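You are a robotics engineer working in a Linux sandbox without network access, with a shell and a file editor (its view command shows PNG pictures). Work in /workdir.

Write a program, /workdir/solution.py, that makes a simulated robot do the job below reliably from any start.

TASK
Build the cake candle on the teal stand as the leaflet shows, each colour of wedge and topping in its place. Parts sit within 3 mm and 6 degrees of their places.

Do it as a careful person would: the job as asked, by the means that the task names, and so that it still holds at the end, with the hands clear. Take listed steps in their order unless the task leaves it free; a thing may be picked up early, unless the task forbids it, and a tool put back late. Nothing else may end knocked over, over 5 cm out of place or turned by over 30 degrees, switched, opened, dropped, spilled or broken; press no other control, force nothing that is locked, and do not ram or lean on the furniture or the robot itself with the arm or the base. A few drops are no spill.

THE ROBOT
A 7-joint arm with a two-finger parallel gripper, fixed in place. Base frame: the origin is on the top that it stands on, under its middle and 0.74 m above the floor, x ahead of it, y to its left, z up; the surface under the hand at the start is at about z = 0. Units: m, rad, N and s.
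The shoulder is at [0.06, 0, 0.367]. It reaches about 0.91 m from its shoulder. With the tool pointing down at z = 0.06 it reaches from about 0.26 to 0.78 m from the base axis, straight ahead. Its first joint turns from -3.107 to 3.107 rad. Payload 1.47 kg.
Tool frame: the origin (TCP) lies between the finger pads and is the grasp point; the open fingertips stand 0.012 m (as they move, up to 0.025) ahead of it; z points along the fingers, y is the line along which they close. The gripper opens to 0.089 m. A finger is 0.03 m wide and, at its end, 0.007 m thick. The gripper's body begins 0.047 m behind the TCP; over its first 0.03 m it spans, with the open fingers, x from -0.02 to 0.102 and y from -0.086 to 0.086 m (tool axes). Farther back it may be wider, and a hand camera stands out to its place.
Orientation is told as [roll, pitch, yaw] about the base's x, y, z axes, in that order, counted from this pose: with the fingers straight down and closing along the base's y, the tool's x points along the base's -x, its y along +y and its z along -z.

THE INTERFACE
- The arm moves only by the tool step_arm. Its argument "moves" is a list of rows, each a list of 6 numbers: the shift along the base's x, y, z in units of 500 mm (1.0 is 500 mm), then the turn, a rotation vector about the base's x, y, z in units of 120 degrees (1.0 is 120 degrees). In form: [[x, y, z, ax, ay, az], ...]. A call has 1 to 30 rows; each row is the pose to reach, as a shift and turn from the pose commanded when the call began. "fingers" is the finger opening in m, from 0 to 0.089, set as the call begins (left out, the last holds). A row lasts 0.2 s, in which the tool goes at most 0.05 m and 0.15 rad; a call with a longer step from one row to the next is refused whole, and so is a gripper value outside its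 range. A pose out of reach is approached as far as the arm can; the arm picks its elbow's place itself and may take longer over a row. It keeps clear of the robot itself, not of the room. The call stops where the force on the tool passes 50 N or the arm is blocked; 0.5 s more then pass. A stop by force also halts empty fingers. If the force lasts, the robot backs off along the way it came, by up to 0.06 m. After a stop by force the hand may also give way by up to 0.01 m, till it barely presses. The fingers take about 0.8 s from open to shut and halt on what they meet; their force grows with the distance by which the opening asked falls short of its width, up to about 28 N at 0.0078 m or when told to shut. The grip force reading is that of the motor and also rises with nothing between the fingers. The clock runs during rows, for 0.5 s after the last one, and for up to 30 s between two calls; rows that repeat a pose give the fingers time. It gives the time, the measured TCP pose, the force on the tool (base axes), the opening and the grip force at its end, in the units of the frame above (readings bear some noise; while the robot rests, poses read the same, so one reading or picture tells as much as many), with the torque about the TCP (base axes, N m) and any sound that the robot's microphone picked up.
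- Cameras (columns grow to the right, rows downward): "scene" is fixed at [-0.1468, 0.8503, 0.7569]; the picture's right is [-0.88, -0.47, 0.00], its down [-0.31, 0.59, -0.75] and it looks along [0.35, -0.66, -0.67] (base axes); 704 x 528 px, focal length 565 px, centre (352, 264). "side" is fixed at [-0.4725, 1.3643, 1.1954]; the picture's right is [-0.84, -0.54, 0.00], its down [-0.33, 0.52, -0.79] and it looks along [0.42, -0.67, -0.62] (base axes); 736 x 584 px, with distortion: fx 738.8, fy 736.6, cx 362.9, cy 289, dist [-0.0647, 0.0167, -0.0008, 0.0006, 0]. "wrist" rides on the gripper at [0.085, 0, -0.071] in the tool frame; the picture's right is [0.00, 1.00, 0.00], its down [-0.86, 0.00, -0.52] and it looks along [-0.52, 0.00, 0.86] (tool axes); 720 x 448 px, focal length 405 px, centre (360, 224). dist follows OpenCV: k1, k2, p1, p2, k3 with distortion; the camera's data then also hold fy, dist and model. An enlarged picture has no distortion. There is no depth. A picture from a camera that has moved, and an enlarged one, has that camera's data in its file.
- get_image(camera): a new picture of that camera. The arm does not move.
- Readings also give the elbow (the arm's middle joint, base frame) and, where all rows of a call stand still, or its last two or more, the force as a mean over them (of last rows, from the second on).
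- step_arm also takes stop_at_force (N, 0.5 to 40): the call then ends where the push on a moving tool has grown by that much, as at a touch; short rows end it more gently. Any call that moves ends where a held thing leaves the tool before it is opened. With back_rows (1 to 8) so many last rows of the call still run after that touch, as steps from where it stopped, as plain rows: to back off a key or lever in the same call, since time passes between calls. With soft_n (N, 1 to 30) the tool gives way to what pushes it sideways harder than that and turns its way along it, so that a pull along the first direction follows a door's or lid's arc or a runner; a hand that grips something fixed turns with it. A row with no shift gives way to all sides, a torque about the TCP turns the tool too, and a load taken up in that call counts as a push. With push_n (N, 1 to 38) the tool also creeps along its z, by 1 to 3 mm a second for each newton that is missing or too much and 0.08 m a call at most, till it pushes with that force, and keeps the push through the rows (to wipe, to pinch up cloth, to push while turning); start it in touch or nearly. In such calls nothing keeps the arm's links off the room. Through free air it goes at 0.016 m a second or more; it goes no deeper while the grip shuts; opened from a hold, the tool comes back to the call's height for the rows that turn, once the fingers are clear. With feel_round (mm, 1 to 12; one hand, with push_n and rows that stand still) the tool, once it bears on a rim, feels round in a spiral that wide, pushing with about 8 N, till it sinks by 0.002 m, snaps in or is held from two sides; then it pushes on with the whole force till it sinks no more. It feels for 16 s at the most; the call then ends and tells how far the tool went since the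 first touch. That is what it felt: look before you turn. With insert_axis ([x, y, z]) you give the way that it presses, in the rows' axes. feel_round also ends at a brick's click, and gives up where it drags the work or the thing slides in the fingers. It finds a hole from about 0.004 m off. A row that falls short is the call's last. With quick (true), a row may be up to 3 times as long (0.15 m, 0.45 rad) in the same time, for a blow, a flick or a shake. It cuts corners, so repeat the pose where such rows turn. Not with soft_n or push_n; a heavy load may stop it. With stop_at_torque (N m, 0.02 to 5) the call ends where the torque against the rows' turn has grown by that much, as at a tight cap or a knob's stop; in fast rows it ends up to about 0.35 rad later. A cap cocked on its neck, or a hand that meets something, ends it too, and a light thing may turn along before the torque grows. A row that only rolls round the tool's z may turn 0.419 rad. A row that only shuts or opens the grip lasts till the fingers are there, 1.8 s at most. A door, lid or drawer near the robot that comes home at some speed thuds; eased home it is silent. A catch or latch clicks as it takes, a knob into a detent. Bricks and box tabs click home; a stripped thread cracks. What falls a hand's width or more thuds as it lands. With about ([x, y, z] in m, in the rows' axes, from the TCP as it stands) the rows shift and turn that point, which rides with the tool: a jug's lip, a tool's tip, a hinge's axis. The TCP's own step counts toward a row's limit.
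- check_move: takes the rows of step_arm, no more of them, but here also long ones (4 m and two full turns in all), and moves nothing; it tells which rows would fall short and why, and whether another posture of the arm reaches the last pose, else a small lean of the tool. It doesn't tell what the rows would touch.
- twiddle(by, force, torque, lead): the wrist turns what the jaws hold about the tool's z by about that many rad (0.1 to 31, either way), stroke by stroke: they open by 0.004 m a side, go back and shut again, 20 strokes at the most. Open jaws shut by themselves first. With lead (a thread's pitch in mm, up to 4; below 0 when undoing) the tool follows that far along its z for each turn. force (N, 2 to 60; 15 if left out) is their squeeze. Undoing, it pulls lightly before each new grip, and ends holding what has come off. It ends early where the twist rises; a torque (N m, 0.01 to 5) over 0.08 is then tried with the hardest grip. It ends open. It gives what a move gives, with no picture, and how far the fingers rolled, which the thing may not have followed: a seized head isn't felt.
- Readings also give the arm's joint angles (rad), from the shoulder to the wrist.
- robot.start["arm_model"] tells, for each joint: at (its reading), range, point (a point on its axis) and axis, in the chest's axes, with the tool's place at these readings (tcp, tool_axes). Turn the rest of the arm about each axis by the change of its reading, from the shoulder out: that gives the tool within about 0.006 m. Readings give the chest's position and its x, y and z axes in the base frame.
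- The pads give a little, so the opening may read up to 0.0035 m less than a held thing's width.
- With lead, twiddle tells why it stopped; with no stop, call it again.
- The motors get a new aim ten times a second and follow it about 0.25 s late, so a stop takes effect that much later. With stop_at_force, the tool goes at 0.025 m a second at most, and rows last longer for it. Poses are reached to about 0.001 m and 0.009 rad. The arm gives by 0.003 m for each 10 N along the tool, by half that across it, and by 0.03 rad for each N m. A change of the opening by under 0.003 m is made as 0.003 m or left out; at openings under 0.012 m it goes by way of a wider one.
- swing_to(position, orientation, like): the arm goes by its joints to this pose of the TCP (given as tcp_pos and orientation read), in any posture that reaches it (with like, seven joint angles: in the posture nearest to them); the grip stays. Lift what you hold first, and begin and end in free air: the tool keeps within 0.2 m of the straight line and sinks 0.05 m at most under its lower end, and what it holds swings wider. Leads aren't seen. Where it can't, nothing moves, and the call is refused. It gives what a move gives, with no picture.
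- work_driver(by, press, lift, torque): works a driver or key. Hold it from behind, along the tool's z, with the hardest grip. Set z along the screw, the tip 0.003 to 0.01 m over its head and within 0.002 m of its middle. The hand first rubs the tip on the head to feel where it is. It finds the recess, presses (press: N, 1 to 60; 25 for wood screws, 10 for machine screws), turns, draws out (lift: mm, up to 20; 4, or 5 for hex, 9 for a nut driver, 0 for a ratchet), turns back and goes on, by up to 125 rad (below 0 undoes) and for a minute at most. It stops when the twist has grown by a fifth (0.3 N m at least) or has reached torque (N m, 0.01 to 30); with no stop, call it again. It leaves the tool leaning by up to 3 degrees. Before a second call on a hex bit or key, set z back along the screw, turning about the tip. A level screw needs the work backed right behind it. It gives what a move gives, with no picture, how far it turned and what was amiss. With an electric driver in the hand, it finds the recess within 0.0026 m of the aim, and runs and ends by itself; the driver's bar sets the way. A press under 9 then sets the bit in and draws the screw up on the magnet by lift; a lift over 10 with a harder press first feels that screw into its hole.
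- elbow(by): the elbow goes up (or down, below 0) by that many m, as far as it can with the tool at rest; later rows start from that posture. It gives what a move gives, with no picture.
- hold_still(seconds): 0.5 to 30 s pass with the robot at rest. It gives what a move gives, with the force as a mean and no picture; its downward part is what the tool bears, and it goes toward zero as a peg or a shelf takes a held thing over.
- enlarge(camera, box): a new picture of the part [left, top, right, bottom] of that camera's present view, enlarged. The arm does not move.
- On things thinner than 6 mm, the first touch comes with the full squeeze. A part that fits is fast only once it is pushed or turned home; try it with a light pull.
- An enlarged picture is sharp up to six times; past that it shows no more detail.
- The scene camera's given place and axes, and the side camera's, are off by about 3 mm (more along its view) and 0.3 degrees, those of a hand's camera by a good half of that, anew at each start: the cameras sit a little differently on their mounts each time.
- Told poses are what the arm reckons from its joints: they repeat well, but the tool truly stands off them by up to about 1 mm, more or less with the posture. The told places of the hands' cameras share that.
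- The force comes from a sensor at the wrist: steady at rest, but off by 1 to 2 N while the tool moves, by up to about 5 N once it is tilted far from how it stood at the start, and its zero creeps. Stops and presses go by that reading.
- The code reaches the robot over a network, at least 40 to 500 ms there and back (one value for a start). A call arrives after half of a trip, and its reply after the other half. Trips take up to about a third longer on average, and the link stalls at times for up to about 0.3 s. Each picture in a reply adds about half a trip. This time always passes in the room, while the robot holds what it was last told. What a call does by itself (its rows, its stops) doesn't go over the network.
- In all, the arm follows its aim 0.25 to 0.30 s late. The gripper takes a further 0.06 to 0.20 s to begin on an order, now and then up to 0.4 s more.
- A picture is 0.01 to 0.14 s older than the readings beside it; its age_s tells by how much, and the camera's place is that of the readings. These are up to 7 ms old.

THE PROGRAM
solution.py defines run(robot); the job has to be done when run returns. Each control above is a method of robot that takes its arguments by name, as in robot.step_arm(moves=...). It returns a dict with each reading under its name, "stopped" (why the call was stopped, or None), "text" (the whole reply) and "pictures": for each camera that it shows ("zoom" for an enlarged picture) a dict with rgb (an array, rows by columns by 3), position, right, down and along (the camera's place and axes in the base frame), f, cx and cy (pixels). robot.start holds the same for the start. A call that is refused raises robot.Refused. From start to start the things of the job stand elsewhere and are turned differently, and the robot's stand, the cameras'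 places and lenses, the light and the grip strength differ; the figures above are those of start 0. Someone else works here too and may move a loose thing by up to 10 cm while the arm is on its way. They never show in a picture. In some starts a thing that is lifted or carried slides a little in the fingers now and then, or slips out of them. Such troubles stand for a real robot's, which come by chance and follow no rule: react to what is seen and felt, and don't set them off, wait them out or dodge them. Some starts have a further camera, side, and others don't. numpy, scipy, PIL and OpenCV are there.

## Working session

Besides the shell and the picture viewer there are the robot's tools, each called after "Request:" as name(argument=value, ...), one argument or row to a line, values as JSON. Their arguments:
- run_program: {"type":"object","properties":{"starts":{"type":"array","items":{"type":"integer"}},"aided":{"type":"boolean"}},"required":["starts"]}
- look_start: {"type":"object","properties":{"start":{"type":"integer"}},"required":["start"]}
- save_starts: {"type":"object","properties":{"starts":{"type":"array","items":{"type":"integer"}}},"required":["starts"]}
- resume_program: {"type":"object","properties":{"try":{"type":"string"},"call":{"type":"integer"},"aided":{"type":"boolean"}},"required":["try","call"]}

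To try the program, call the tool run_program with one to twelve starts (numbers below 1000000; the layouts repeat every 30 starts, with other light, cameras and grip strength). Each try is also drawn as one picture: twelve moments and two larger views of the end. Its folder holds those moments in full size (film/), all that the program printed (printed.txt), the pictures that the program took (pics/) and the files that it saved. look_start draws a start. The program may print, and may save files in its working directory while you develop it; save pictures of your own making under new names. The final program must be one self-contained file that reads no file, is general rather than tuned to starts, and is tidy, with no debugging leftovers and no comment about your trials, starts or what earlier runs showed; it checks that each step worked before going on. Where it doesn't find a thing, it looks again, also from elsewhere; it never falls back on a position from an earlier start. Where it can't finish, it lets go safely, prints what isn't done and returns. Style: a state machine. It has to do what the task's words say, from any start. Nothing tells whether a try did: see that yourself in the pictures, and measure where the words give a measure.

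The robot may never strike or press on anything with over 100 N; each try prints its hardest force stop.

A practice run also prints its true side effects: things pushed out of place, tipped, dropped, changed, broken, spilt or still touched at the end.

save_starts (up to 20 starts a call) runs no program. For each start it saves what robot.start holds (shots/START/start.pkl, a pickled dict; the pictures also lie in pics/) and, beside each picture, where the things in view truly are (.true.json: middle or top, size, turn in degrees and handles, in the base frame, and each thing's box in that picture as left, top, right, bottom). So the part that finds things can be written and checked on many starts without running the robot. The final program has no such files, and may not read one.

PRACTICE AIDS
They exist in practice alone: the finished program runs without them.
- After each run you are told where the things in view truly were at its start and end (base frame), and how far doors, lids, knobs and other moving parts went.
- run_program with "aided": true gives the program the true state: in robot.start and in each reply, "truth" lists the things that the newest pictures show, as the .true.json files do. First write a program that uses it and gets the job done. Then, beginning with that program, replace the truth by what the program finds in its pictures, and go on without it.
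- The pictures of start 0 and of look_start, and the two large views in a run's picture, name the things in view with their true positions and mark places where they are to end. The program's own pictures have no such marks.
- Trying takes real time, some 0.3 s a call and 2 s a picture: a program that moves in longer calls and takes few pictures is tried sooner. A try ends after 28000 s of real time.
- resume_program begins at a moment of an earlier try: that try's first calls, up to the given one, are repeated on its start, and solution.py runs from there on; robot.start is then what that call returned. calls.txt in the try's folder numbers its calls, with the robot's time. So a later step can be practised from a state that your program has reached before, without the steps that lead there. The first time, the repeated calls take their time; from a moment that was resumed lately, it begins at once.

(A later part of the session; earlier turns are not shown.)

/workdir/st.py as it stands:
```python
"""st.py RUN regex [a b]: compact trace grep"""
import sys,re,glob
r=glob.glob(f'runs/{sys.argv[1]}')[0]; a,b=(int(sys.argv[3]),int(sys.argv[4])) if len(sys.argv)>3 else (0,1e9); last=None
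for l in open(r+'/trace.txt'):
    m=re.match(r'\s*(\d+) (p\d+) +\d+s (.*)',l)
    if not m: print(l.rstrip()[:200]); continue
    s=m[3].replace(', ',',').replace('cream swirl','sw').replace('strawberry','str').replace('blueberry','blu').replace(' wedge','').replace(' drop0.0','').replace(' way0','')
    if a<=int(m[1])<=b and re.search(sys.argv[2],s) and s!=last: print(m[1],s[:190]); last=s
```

```bash
cd /workdir; python3 score.py 014 | cut -c1-260; python3 st.py 014_start138 'plan|grip|SLIP|STOP|REFU|TOUCH|near|no route|found|gone' 120 170 | cut -c1-170| head -20; echo; python3 st.py 014_start104 'plan.*sw|SLIP|STOP|REFU|TOUCH|no route|found.*sw|gone|SEARCH|RETIRE' | cut -c1-170 | head -30; echo; python3 st.py 014_start99 'plan.*pink|SLIP|STOP|REFU|TOUCH|no route|divert|room|short' 0 130 | cut -c1-170 | head -40
```

```text
014_start104 L14 BAD swirl 104.1mm 0deg; flower 299.3mm 18deg (worst 2.3mm 1deg) | align1 inspe19 searc0 appro17 grip14 carry14 relea14 stop0 ref0  756s 154s
014_start109 L19 OK (worst 1.6mm 1deg) | align1 inspe18 searc2 appro23 grip23 carry24 relea22 stop1 ref1  1104s 202s
014_start138 L18 BAD strawberry 218.8mm 0deg; swirl 112.1mm 0deg; blueberry 73.2mm 82deg; strawberry 231.8mm 0deg; swirl 204.2mm 0deg; yellow wax 92.6mm 180deg; blueberry 148.8mm 82deg; centre candle 362.6mm 0deg; flower 163.5mm 2deg (worst 1.5mm 1deg) | align
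014_start90 L0 OK (worst 2.0mm 3deg) | align1 inspe9 searc0 appro18 grip17 carry16 relea16 stop0 ref0  813s 168s
014_start93 L3 OK (worst 2.5mm 3deg) | align1 inspe10 searc0 appro17 grip17 carry17 relea17 stop0 ref0  842s 162s
014_start96 L6 OK (worst 2.0mm 1deg) | align1 inspe8 searc0 appro14 grip14 carry14 relea14 stop0 ref1  652s 123s
014_start97 L7 OK (worst 1.8mm 0deg) | align1 inspe14 searc1 appro18 grip18 carry19 relea17 stop1 ref1  796s 166s
014_start99 L9 BAD swirl 3.3mm 0deg (worst 2.7mm 1deg) | align1 inspe13 searc1 appro19 grip17 carry22 relea17 stop0 ref0  883s 172s
122 plan <yellow [869,-221,24] t0 y87 ERR [-0.7,-0.7,-0.5] t0 dy-0.7> 10 None <cost14.2 w56 op63 place60 goal [324,-372,0] t0>
128 near True room 1.85
132 grip 47.20 55.77 [-0.44,-0.41,0.41]
134 plan <yellow [870,-220,24] t0 y88 ERR [-0.4,-0.1,-0.5] t0 dy-0.3> 10 None <cost13.7 w56 op63 place60 goal [324,-372,0] t0>
137 near False room -1000.00
137 plan <yellow [879,-212,24] t0 y109 ERR [-0.1,0.2,-0.5] t0 dy-0.4> 10 None None
140 plan <yellow [879,-211,24] t0 y109 ERR [0.4,1.2,-0.5] t0 dy-0.4> 10 None None
144 plan <yellow [879,-213,24] t0 y109 ERR [-0.0,-1.3,-0.5] t0 dy0.3> 10 None None
147 plan <yellow [880,-210,24] t0 y109 ERR [0.9,2.2,-0.5] t0 dy-0.4> 10 None None

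20 found <sw [289,-299,16] t0 y-0 ERR [0.4,-0.8,-0.5] t0>
20 found <sw [146,-178,16] t0 y-1 ERR [-0.3,0.3,-0.5] t0>
180 gone <sw [146,-178,16] t0 y-1 ERR [-0.3,0.3,-0.5] t0>
180 found <sw [-320,370,11] t128 y-18 ERR [-465.8,548.0,-6.1] t0>
226 plan <sw [-320,370,11] t128 y-18 ERR [-465.8,548.0,-6.1] t0> 3 None None
233 plan <sw [291,-299,16] t0 y-0 ERR [1.7,-0.9,-0.5] t0> 3 <cost2.2 w23 op39 place0 goal [384,-195,61] t0> None
301 no route [True]
303 plan <sw [-320,370,11] t128 y-18 ERR [-465.8,548.0,-6.1] t0> 9 None None
328 -- RETIRE

27 plan <pink [633,83,24] t0 y46 ERR [-1.5,-0.5,-0.5] t0 dy-0.3> 0 <cost0.2 w48 op64 place0 goal [427,112,30] t0> None
30 near True room 15.00
37 room 14.97
40 short -0.15 [-0.12,-0.48,-0.15]
47 near True room 15.00
54 room 2.63
57 short -0.15 [0.6,0.41,-0.15]
64 near True room 15.00
72 room 4.21
75 short 1.23 [-0.26,-0.42,1.23]
79 plan <pink [448,-329,24] t0 y53 ERR [-1.2,1.1,-0.5] t0 dy0.1> 6 <cost0.7 w48 op64 place0 goal [492,47,30] t0> None
88 near True room 15.00
95 room 15.00
98 short 0.43 [0.45,0.01,0.43]
105 near True room 15.00
112 room 0.68
115 short 0.80 [1.54,-0.14,0.8]
123 plan <pink [449,-428,24] t0 y62 ERR [0.5,2.2,-0.5] t0 dy-0.7> 6 <cost8.3 w48 op64 place45 goal [491,44,30] t0> None
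126 near True room 15.00
```

```bash
cd /workdir; ls; wc -l src/*; cat build.sh; cat src/m1_shapes.py src/m2_arm.py
```

```text
__pycache__
base0.py
bias.py
build.sh
cakefv.py
colstat.py
colstat2.py
data.py
dev.py
diffstat.py
ed.py
endstat.py
exp1.py
exp2.py
exp3.py
findtest.py
fingercal.py
geo.py
handview.py
heldfit.py
heldfv.py
heldstat.py
heldview.py
lab.py
layouts.py
leaf.py
lib.py
logs.py
look1.py
lying.py
mkexp.py
mont.py
ov.py
pics
plan.py
plantest.py
plotlay.py
racktest.py
rd.py
replay.py
rim.py
runs
score.py
shots
solution.py
src
st.py
start0
stripes.py
t18.py
t18b.py
tmp
topeps.py
topeval.py
topeval2.py
topexp.py
toplab.py
tops.py
topview.py
tr.py
truth.py
v2.py
    52 src/dev_wrap.py
   370 src/m1_shapes.py
   163 src/m2_arm.py
   320 src/m3_view.py
   280 src/m4_find.py
   369 src/m5_plan.py
   382 src/m6_scene.py
   439 src/m7_job.py
  2375 total
#!/bin/bash
# build.sh: lib.py + dev solution.py ; build.sh final: clean solution.py
cd /workdir; cat src/m[0-9]*.py src/dev_wrap.py > lib.py
if [ "$1" = final ]; then cat src/m[0-9]*.py | grep -v '#D$' > solution.py; else cp lib.py solution.py; fi
python3 -m py_compile solution.py
"""Build the wax cake candle on its stand.

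The program is a state machine (class Job).  It finds the parts with the wrist
camera by fitting their shapes to the pictures, plans each transfer against a
model of the hand, the arm and the table, and looks at every part again before
it is gripped, before it is set down and after it is let go.
Lengths are metres, angles radians, poses 4 x 4 matrices in the base frame.
"""
import enum
import functools
import itertools
from dataclasses import dataclass, field

import cv2
import numpy as np
from scipy import ndimage
from scipy.linalg import block_diag
from scipy.spatial import ConvexHull, KDTree
from scipy.spatial.transform import Rotation

MM = 0.001
DEG = np.pi / 180
EX, EY, EZ = np.eye(3)


# ---------------------------------------------------------------- geometry

def turn(vector):
    """Rotation matrices from rotation vectors."""
    return Rotation.from_rotvec(vector).as_matrix()


def turn_vector(matrix):
    return Rotation.from_matrix(matrix).as_rotvec()


def pose(position=(0, 0, 0), rotation=None):
    result = np.eye(4)
    result[:3, 3] = position
    if rotation is not None:
        result[:3, :3] = rotation
    return result


def flat_pose(x, y, z, yaw):
    return pose((x, y, z), turn(yaw * EZ))


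def shifted(poses, shift):
    result = np.array(poses)
    result[..., :3, 3] += shift
    return result


def twist(frame, centre, motion):
    """A frame after a shift and a turn about a centre, six numbers in all."""
    rotation = turn(motion[3:])
    return pose(centre + motion[:3] - rotation @ centre, rotation) @ frame


def place(poses, points):
    """Points given in the frame of one or many poses, in the outer frame."""
    points = np.asarray(points, float)
    if points.ndim == 1:
        return poses[..., :3, :3] @ points + poses[..., :3, 3]
    return points @ np.swapaxes(poses[..., :3, :3], -1, -2) + poses[..., None, :3, 3]


def norm(vectors):
    return np.linalg.norm(vectors, axis=-1)


def unit(vectors):
    return vectors / np.maximum(norm(vectors), 1e-12)[..., None]


def heading(angle):
    return np.array([np.cos(angle), np.sin(angle), 0.0])


def bearing(vector):
    return np.arctan2(vector[..., 1], vector[..., 0])


def wrap(angle, period=2 * np.pi):
    return (angle + period / 2) % period - period / 2


def yaw_of(frame):
    return bearing(frame[..., :3, 0])


def tilt_of(frame):
    return np.arccos(np.clip(frame[..., 2, 2], -1, 1))


def angle_between(first, second):
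    """How far two frames are turned from each other."""
    return norm(turn_vector(first[:3, :3].T @ second[:3, :3]))


def swivel(start, end):
    """The smallest rotation that takes one direction to another."""
    axis = np.cross(start, end)
    return turn(unit(axis) * np.arctan2(norm(axis), start @ end))


def tipped(rotation, tilt):
    """A rotation after the shortest turn that brings its z to a tilt."""
    return turn((tilt - tilt_of(rotation)) * unit(np.cross(EZ, rotation[:, 2]))) @ rotation


def box(xs, ys, zs):
    """Corners of a box given in millimetres."""
    return np.array(list(itertools.product(xs, ys, zs)), float) * MM


def prism(outline, low, high):
    """Corners of an upright prism given in millimetres."""
    return np.array([(x, y, z) for z in (low, high) for x, y in outline]) * MM


def lathe(profile, sides=20, centre=(0, 0)):
    """Corners of a turned shape from (height, radius) pairs in millimetres."""
    return np.array([(centre[0] + r * np.cos(a), centre[1] + r * np.sin(a), z)
                     for z, r in profile for a in circle(sides)]) * MM


def bands(outline, heights):
    """Points on level lines round an upright prism given in millimetres, each with the
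    direction of its line and that of its face."""
    rows = []
    for start, end in itertools.pairwise(np.array([*outline, outline[0]])):
        along, count = unit(np.r_[end - start, 0]), max(int(norm(end - start) / 3), 1)
        facing = np.cross(along, EZ) * np.sign(np.cross(along, EZ)[:2] @ start)
        rows += [(np.r_[start + (end - start) * (k + 0.5) / count, z] * MM, along, facing)
                 for k in range(count) for z in heights]
    return np.array(rows)


def chunks(count, size):
    return [slice(start, start + size) for start in range(0, count, size)]


def grid(*axes):
    """All points whose coordinates come from the given lists."""
    return np.stack(np.meshgrid(*axes, indexing="ij"), -1).reshape(-1, len(axes))


def span(reach, step):
    count = round(reach / step)
    return np.arange(-count, count + 1) * step


def circle(count):
    return np.arange(count) * 2 * np.pi / count


def footprint(points):
    """The sides of the smallest convex patch of table under the points."""
    return ConvexHull(points[:, :2]).equations


def outside(sides, points):
    """How far points lie outside the sides of a footprint."""
    return (points[..., :2] @ sides[:, :2].T + sides[:, 2]).max(-1)


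def skin(corners, step):
    """Points about a step apart on the surface of a convex piece."""
    points = []
    for a, b, c in corners[ConvexHull(corners).simplices]:
        count = int(max(norm(a - b), norm(b - c), norm(c - a)) / step * 1.5) + 2
        shares = grid(*[np.linspace(0, 1, count)] * 2)
        points.append(a + shares[shares.sum(1) < 1.001] @ [b - a, c - a])
    points = np.vstack([corners] + points)
    return points[np.unique(np.round(points / step), axis=0, return_index=True)[1]]


# ---------------------------------------------------------------- the kit

@dataclass(eq=False)
class Kind:
    """A sort of thing.  Its frame has z up its axis and the origin at its foot."""
    name: str
    family: str
    colour: str
    solids: list        # convex pieces that make up its bulk
    painted: list       # convex pieces, or flat faces, that show its colour
    holes: tuple = ()   # flat circles that show dark
    lines: np.ndarray = None    # bands that show on its sides
    rests: tuple = ()   # rotation vectors of the ways it can lie on a table
    turns: int = 1      # how many times a turn about its axis repeats it; 0 if round
    count: int = 1
    grain: float = 2 * MM
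    deck: float = None  # the height at which other things can lie on it
    sockets: tuple = ()     # the mouths of its holes for pegs
    waist: tuple = None     # a topping's height and width where it is widest

    def corners(self):
        return np.vstack(self.solids)

    def middle(self):
        return (self.solids[0].min(0) + self.solids[0].max(0)) / 2

    def radius(self):
        return norm(self.corners - self.middle).max()

    def walls(self):
        return [np.unique(ConvexHull(s).equations.round(6), axis=0) for s in self.solids]

    def cloud(self):
        return np.vstack([skin(solid, self.grain) for solid in self.solids])

    def resting(self, spot, rotation, height=0.0):
        """The frame in which it is turned so and lies with its middle over a spot."""
        origin = np.r_[spot[:2], 0] - rotation @ self.middle
        origin[2] = height - (self.corners @ rotation[2]).min()
        return pose(origin, rotation)

    def nested(self, socket, rotation):
        """The frame in which a topping is turned so and has its peg, or else its belly, in a hole."""
        rise = -(self.solids[0] @ rotation[2]).min()
        if tilt_of(rotation) < 55 * DEG:
            along = -(rise + SOCKET_CHAMFER) / rotation[2, 2]
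        else:
            along, rise = self.waist[0] * MM, rise - SOCKET_CHAMFER
        return pose(socket + np.r_[-along * rotation[:2, 2], rise], rotation)

    def twin(self, frame, like):
        """Of the frames in which it looks as it does in one, the nearest to another."""
        rest = frame[:3, :3].T @ like[:3, :3]
        spin = np.arctan2(rest[1, 0] - rest[0, 1], rest[0, 0] + rest[1, 1])
        if self.turns:
            spin -= wrap(spin, 2 * np.pi / self.turns)
        return frame @ flat_pose(0, 0, 0, spin)


@dataclass(eq=False)
class Thing:
    kind: Kind
    frame: np.ndarray

    @property
    def middle(self):
        return place(self.frame, self.kind.middle)

    @property
    def upright(self):
        return tilt_of(self.frame) < 25 * DEG

    @property
    def level(self):
        return place(self.frame, self.kind.corners)[:, 2].min()

    @property
    def deck(self):
        """The level at which things can lie on it, if they can."""
        return self.frame[2, 3] + self.kind.deck if self.kind.deck and self.upright else None

    @property
    def sockets(self):
        return [place(self.frame, socket) for socket in self.kind.sockets] if self.upright else []

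    def differs(self, other):
        """Whether another thing is tilted otherwise or lies at another height."""
        return (self.frame[:3, 2] @ other.frame[:3, 2] < np.cos(25 * DEG)
                or abs(self.middle[2] - other.middle[2]) > 5 * MM)

    def covers(self, points, margin):
        """Whether points lie over or under its bulk."""
        return outside(footprint(place(self.frame, self.kind.solids[0])), points) < margin

    def holds(self, points):
        """Whether each point lies inside the thing."""
        local = place(np.linalg.inv(self.frame), points)
        return np.any([(local @ walls[:, :3].T + walls[:, 3]).max(-1) < 0
                       for walls in self.kind.walls], 0)


def screened(eye, things, points):
    """Whether any of the things stands between an eye and each point."""
    hidden = np.zeros(len(points), bool)
    for thing in things:
        inverse = np.linalg.inv(thing.frame)
        start, ends = place(inverse, eye), place(inverse, points)
        near = norm(np.cross(unit(ends - start), thing.kind.middle - start)) < thing.kind.radius
        for walls in thing.kind.walls if near.any() else ():
            outside = walls[:, :3] @ start + walls[:, 3] - 0.7 * MM
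            rate = (ends[near] - start) @ walls[:, :3].T + 1e-12
            enter = np.where(rate < 0, -outside / rate, 0).max(1)
            leave = np.where(rate > 0, -outside / rate, 1).min(1)
            hidden[near] |= enter < np.minimum(leave, 1 - 2 * MM / norm(ends[near] - start))
    return hidden


WEDGE_RADIUS = 46.4 * MM
WEDGE_OUTLINE = [(-23.8, -9.5), (-23.8, 9.5), (-22.0, 11.3)] + [
    (71 * np.cos(a) - 46.8, 71 * np.sin(a)) for a in np.linspace(27.6, -27.6, 9) * DEG
] + [(-22.0, -11.3)]
WEDGE_HOLE = np.array([6.0, 0, 40]) * MM
WEDGE_RESTS = (90 * DEG * heading(30 * DEG), -90 * DEG * heading(-30 * DEG),
               90 * DEG * EY, -90 * DEG * EY, 169.5 * DEG * EY)
SOCKET_CHAMFER = 1.6 * MM
PEG_LENGTH = 8.9 * MM
PEG = lathe([(0, 2.5), (1, 3.4), (9.5, 3.4)], 12)
STRAWBERRY = lathe([(8.9, 7.5), (11, 10), (15, 11.3), (19, 11.3), (24.2, 10.4), (28.7, 8.3),
                    (32.2, 5.8), (34.4, 3), (35, 1)])
BLUEBERRY = lathe([(8.8, 5), (9.8, 7), (12, 8.8), (15, 9.9), (17.8, 10.2), (20.6, 9.9),
                   (23.6, 8.6), (26.4, 6), (27.4, 3.5)])
SWIRL = lathe([(8.8, 9.2), (12.6, 11.6), (19.6, 10.5), (24.6, 7.5), (29, 3.9), (33, 1)], 16)
CANDLE_SEAT = 68.3 * MM
PETALS = [lathe([(0, 7.5), (11.8, 7.5), (13, 6.3)], 14, 10 * heading(a)[:2]) for a in circle(6)]


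def tilts(*degrees):
    return tuple(d * DEG * EY for d in degrees)


def wedge_kind(colour):
    return Kind(colour + " wedge", "wedge", colour,
                [prism(WEDGE_OUTLINE, 0, 40), lathe([(40, 1.2), (47, 1.2)], 6, (-14.5, 0))],
                [prism(0.985 * np.array(WEDGE_OUTLINE), 39.6, 39.6)],
                [lathe([(38.4, 4.2)], 16, (6, 0))],
                bands(WEDGE_OUTLINE, (0, 10.8, 15.8, 25.8, 29.3)), WEDGE_RESTS, count=2,
                deck=WEDGE_HOLE[2], sockets=[WEDGE_HOLE])


def topping_kind(name, colour, body, waist, rests):
    return Kind(name, "topping", colour, [body, PEG], [body, PEG], rests=rests, turns=0, count=2,
                waist=waist)


KINDS = {kind.name: kind for kind in (
    wedge_kind("pink"), wedge_kind("brown"), wedge_kind("yellow"),
    Kind("candle", "candle", "white",
         [lathe([(0, 21), (68.3, 21)], 28), lathe([(68.3, 1.3), (90, 1.3)], 6)],
         [lathe([(68.3, 19.6)], 36)], (), bands([20.3 * heading(a)[:2] for a in circle(120)], (0,)),
         tilts(90), turns=0, deck=CANDLE_SEAT),
    topping_kind("strawberry", "red", STRAWBERRY, (18, 22.9), tilts(122)),
    topping_kind("blueberry", "blue", BLUEBERRY, (17.8, 20), tilts(82, 127)),
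    topping_kind("cream swirl", "white", SWIRL, (15.5, 23.4), tilts(53, 93, 128)),
    Kind("flower", "flower", "purple", [np.vstack(PETALS)],
         PETALS + [lathe([(0, 12), (13, 12)], 6)], [lathe([(11.4, 2.5)], 12)], turns=6),
)}

STAND_FLOOR = 30 * MM
STAND = Kind("stand", "stand", "teal",
             [lathe([(25, 80), (36, 80)], 60), lathe([(0, 50), (25, 50)])],
             [lathe([(26, 77), (29, 80), (34, 80), (36, 78)], 72)], turns=0, grain=3 * MM,
             deck=STAND_FLOOR)
RACK_HOLES = np.array([(x, 0, 18) for x in range(-125, 126, 50)]) * MM
RACK_BAR = box((-150, 150), (-20, 20), (0, 18))
RACK = Kind("rack", "rack", "rack", [RACK_BAR], [RACK_BAR[1::2]],
            [lathe([(-1.6, 4.2)], 16) + hole for hole in RACK_HOLES], turns=2, grain=3 * MM,
            deck=RACK_HOLES[0, 2], sockets=RACK_HOLES)
LEAFLET_FACE = np.array([(x, y, z) for x in (-210, 210) for y, z in ((0, 0), (141, 265))]) * MM
LEAFLET = Kind("leaflet", "leaflet", "white",
               [np.vstack([LEAFLET_FACE, box((-210, 210), (193,), (0,))])], [LEAFLET_FACE],
               grain=5 * MM)
WALL_BEHIND_LEAFLET = 0.19
ROBOT = Kind("robot", "robot", "black",
             [box((-140, 140), (-130, 213), (70, 100)), lathe([(0, 90), (70, 90)], 20, (60, 0)),
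              lathe([(100, 68), (440, 68)], 16, (60, 0)),
              lathe([(100, 35), (900, 35)], 10, (-100, 170))], [], grain=6 * MM, deck=0.1)


# ---------------------------------------------------------------- the arm

TOOL_DOWN = np.diag([-1.0, 1.0, -1.0])
FULLY_OPEN = 0.089
CAMERA = pose((0.085, 0, -0.071), turn(-31.1 * DEG * EY) @ turn(90 * DEG * EZ))


def fingertip(opening):
    """How far the fingertips stand ahead of the TCP."""
    return np.sqrt(0.0547 ** 2 - ((opening - 0.017) / 2) ** 2) - 0.0292


def finger_kind(side):
    """One finger's rubber, plate and backing, from the middle of its tip's inner edge."""
    pieces = []
    for half, end, corner, faces in ((13.9, -1.6, 1.5, (0.1, 2.1)), (15.7, -0.6, 3, (2.1, 7.3)),
                                     (8.5, -9.3, 3.5, (5, 13.7))):
        arc = [(half - corner * (1 - np.cos(a)), end - corner * (1 - np.sin(a)))
               for a in np.linspace(0, 90 * DEG, 4)] + [(half, -40)]
        pieces.append(np.array([(way * x, side * y, z) for x, z in arc for way in (1, -1)
                                for y in faces]) * MM)
    return Kind("finger", "finger", "black", pieces, pieces)


FINGERS = {side: finger_kind(side) for side in (1, -1)}


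def fingers_at(tool, opening):
    return [Thing(kind, tool @ pose((0, side * opening / 2, fingertip(opening))))
            for side, kind in FINGERS.items()]


def links_at(tool, opening):
    """The knuckles and links behind the fingers, as the hand's camera sees them."""
    heel = np.array([0, opening / 2, fingertip(opening)])
    corners = np.vstack([heel + box((-11, 13), (5, 22), (-27, -48)),
                         box((-11, 13), (0, 12), (-40, -65)) + (42 * MM + 0.36 * opening) * EY])
    return [Thing(Kind("link", "finger", "black", [corners * (1, side, 1)], []), tool)
            for side in (1, -1)]


class Kinematics:
    """Forward and inverse kinematics for many postures at once."""

    def __init__(self, start):
        model = start["arm_model"]
        chest = pose(start["chest position"], np.array(start["chest axes"]).T)
        self.at = np.array(model["at"])
        self.limits = np.array(model["range"])
        self.points = place(chest, model["point"])
        self.axes = unit(np.array(model["axis"]) @ chest[:3, :3].T)
        self.tool = chest @ pose(model["tcp"], np.array(model["tool_axes"]).T)
        self.shoulder = self.points[1]

    def forward(self, joints):
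        """Tool poses, and a point and the direction of each joint's axis."""
        count = len(joints)
        link = np.tile(np.eye(4), (count, 1, 1))
        points, axes = np.empty((2, count, 7, 3))
        for j in range(7):
            points[:, j] = place(link, self.points[j])
            axes[:, j] = link[:, :3, :3] @ self.axes[j]
            spin = turn((joints[:, j, None] - self.at[j]) * self.axes[j])
            link[:, :3, :3] = link[:, :3, :3] @ spin
            link[:, :3, 3] = points[:, j] - link[:, :3, :3] @ self.points[j]
        return link @ self.tool, points, axes

    def solve(self, goals, seeds=None):
        """Elbow-up postures for tool poses, and which of them reach their pose."""
        if seeds is None:
            joints = np.tile([0, 0.6, 0, 1.9, 0, 0.7, 0], (len(goals), 1))
            joints[:, 0] = bearing(place(goals, (0, 0, -0.25)) - self.shoulder)
            rest = np.swapaxes(self.forward(joints)[0][:, :3, :3], 1, 2) @ goals[:, :3, :3]
            joints[:, 6] = np.arctan2(rest[:, 1, 0] - rest[:, 0, 1], rest[:, 0, 0] + rest[:, 1, 1])
        else:
            joints = np.array(seeds)
        low, high = self.limits[:6].T + [[0.1], [-0.1]]
        low[3] = 0.45
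        upright = np.array([0, 0, 1, 0, 0.15, 0, 0])
        for pull in [3e-3] * 6 + [3e-4] * 6 + [1e-5] * 4:
            tool, points, axes = self.forward(joints)
            error = np.hstack([goals[:, :3, 3] - tool[:, :3, 3], 0.3 * turn_vector(
                goals[:, :3, :3] @ np.swapaxes(tool[:, :3, :3], 1, 2))])
            slopes = np.concatenate([np.cross(axes, tool[:, None, :3, 3] - points), 0.3 * axes], 2)
            normal = slopes @ np.swapaxes(slopes, 1, 2) + np.diag(pull * (upright + 0.3))
            push = slopes @ error[..., None] - (pull * upright * joints)[..., None]
            step = np.linalg.solve(normal, push)[..., 0]
            joints += step / np.maximum(np.abs(step).max(1, keepdims=True) / 0.5, 1)
            joints[:, :6] = np.clip(joints[:, :6], low, high)
        if seeds is None:
            joints[:, 6] = wrap(joints[:, 6])
        good = (norm(error) < 1.5 * MM) & (np.abs(joints[:, 6]) < self.limits[6, 1] - 0.15)
        return joints, good & (joints[:, 5] > -1.2) & (joints[:, 5] < 2.4)


class Arm:
    """Moves the robot and keeps its latest readings."""

    def __init__(self, robot):
        self.robot = robot
        self.kinematics = Kinematics(robot.start)
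        self._read(robot.start)
        self.aim = self.tool.copy()

    def _read(self, reply):
        rotation = Rotation.from_euler("xyz", reply["orientation"]).as_matrix() @ TOOL_DOWN
        self.tool = pose(reply["tcp_pos"], rotation)
        self.joints = np.array(reply["joint angles"])
        self.opening = reply["opening"]
        self.stopped = reply["stopped"]
        self.bumped = "force" in (self.stopped or "") or "block" in (self.stopped or "")
        self.emptied = "left the tool" in (self.stopped or "")

    def _arrive(self, reply, goal):
        self._read(reply)
        arrived = not self.stopped and norm(self.tool[:3, 3] - goal[:3, 3]) < 4 * MM
        self.aim = goal.copy() if arrived else self.tool.copy()
        return arrived

    def swing(self, goal, joints):
        """Go by the joints to a pose; tells whether the tool got there."""
        angles = Rotation.from_matrix(goal[:3, :3] @ TOOL_DOWN).as_euler("xyz")
        try:
            reply = self.robot.swing_to(position=goal[:3, 3].tolist(),
                                        orientation=angles.tolist(), like=joints.tolist())
        except self.robot.Refused:
            steps = int(np.abs(joints - self.joints).sum() / 0.05) + 2
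            tools = [*self.kinematics.forward(np.linspace(self.joints, joints, steps)[1:])[0], goal]
            return all(self.follow(tools[chunk]) for chunk in chunks(len(tools), 20))
        return self._arrive(reply, goal)

    def follow(self, tools, **options):
        """Go through poses, one a row; tells whether the tool got to the last."""
        rows = [np.r_[(tool - self.aim)[:3, 3] / 0.5,
                      turn_vector(tool[:3, :3] @ self.aim[:3, :3].T) / (120 * DEG)].tolist()
                for tool in tools]
        try:
            return self._arrive(self.robot.step_arm(moves=rows, **options), tools[-1])
        except self.robot.Refused:
            return False

    def slide(self, goal, speed=0.1, rests=0, **options):
        """Go straight to a pose; tells whether the tool got there."""
        motion = np.r_[(goal - self.aim)[:3, 3], turn_vector(goal[:3, :3] @ self.aim[:3, :3].T)]
        count = int(np.clip(np.ceil(max(norm(motion[:3]) / (0.2 * speed), norm(motion[3:]) / 0.1)),
                            1, 30 - rests))
        return self.follow([twist(self.aim, self.aim[:3, 3], motion * min(k / count, 1))
                            for k in range(1, count + rests + 1)], **options)

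    def lower(self, goal, way, touch, beyond=0.0):
        """Come slowly down a way to a pose, or a little beyond, till the tool meets something;
        tells how far short of the pose it ended."""
        back = unit(way)
        halt = shifted(goal, 12 * MM * back)
        if self.slide(halt, 0.02, stop_at_force=touch):
            offset = halt @ np.linalg.inv(self.tool)
            self.slide(offset @ shifted(goal, -beyond * back), 0.006, stop_at_force=touch)
        return (self.tool - goal)[:3, 3] @ back

    def fingers(self, opening):
        return self.slide(self.aim, rests=2, fingers=float(np.clip(opening, 0, FULLY_OPEN)))
```

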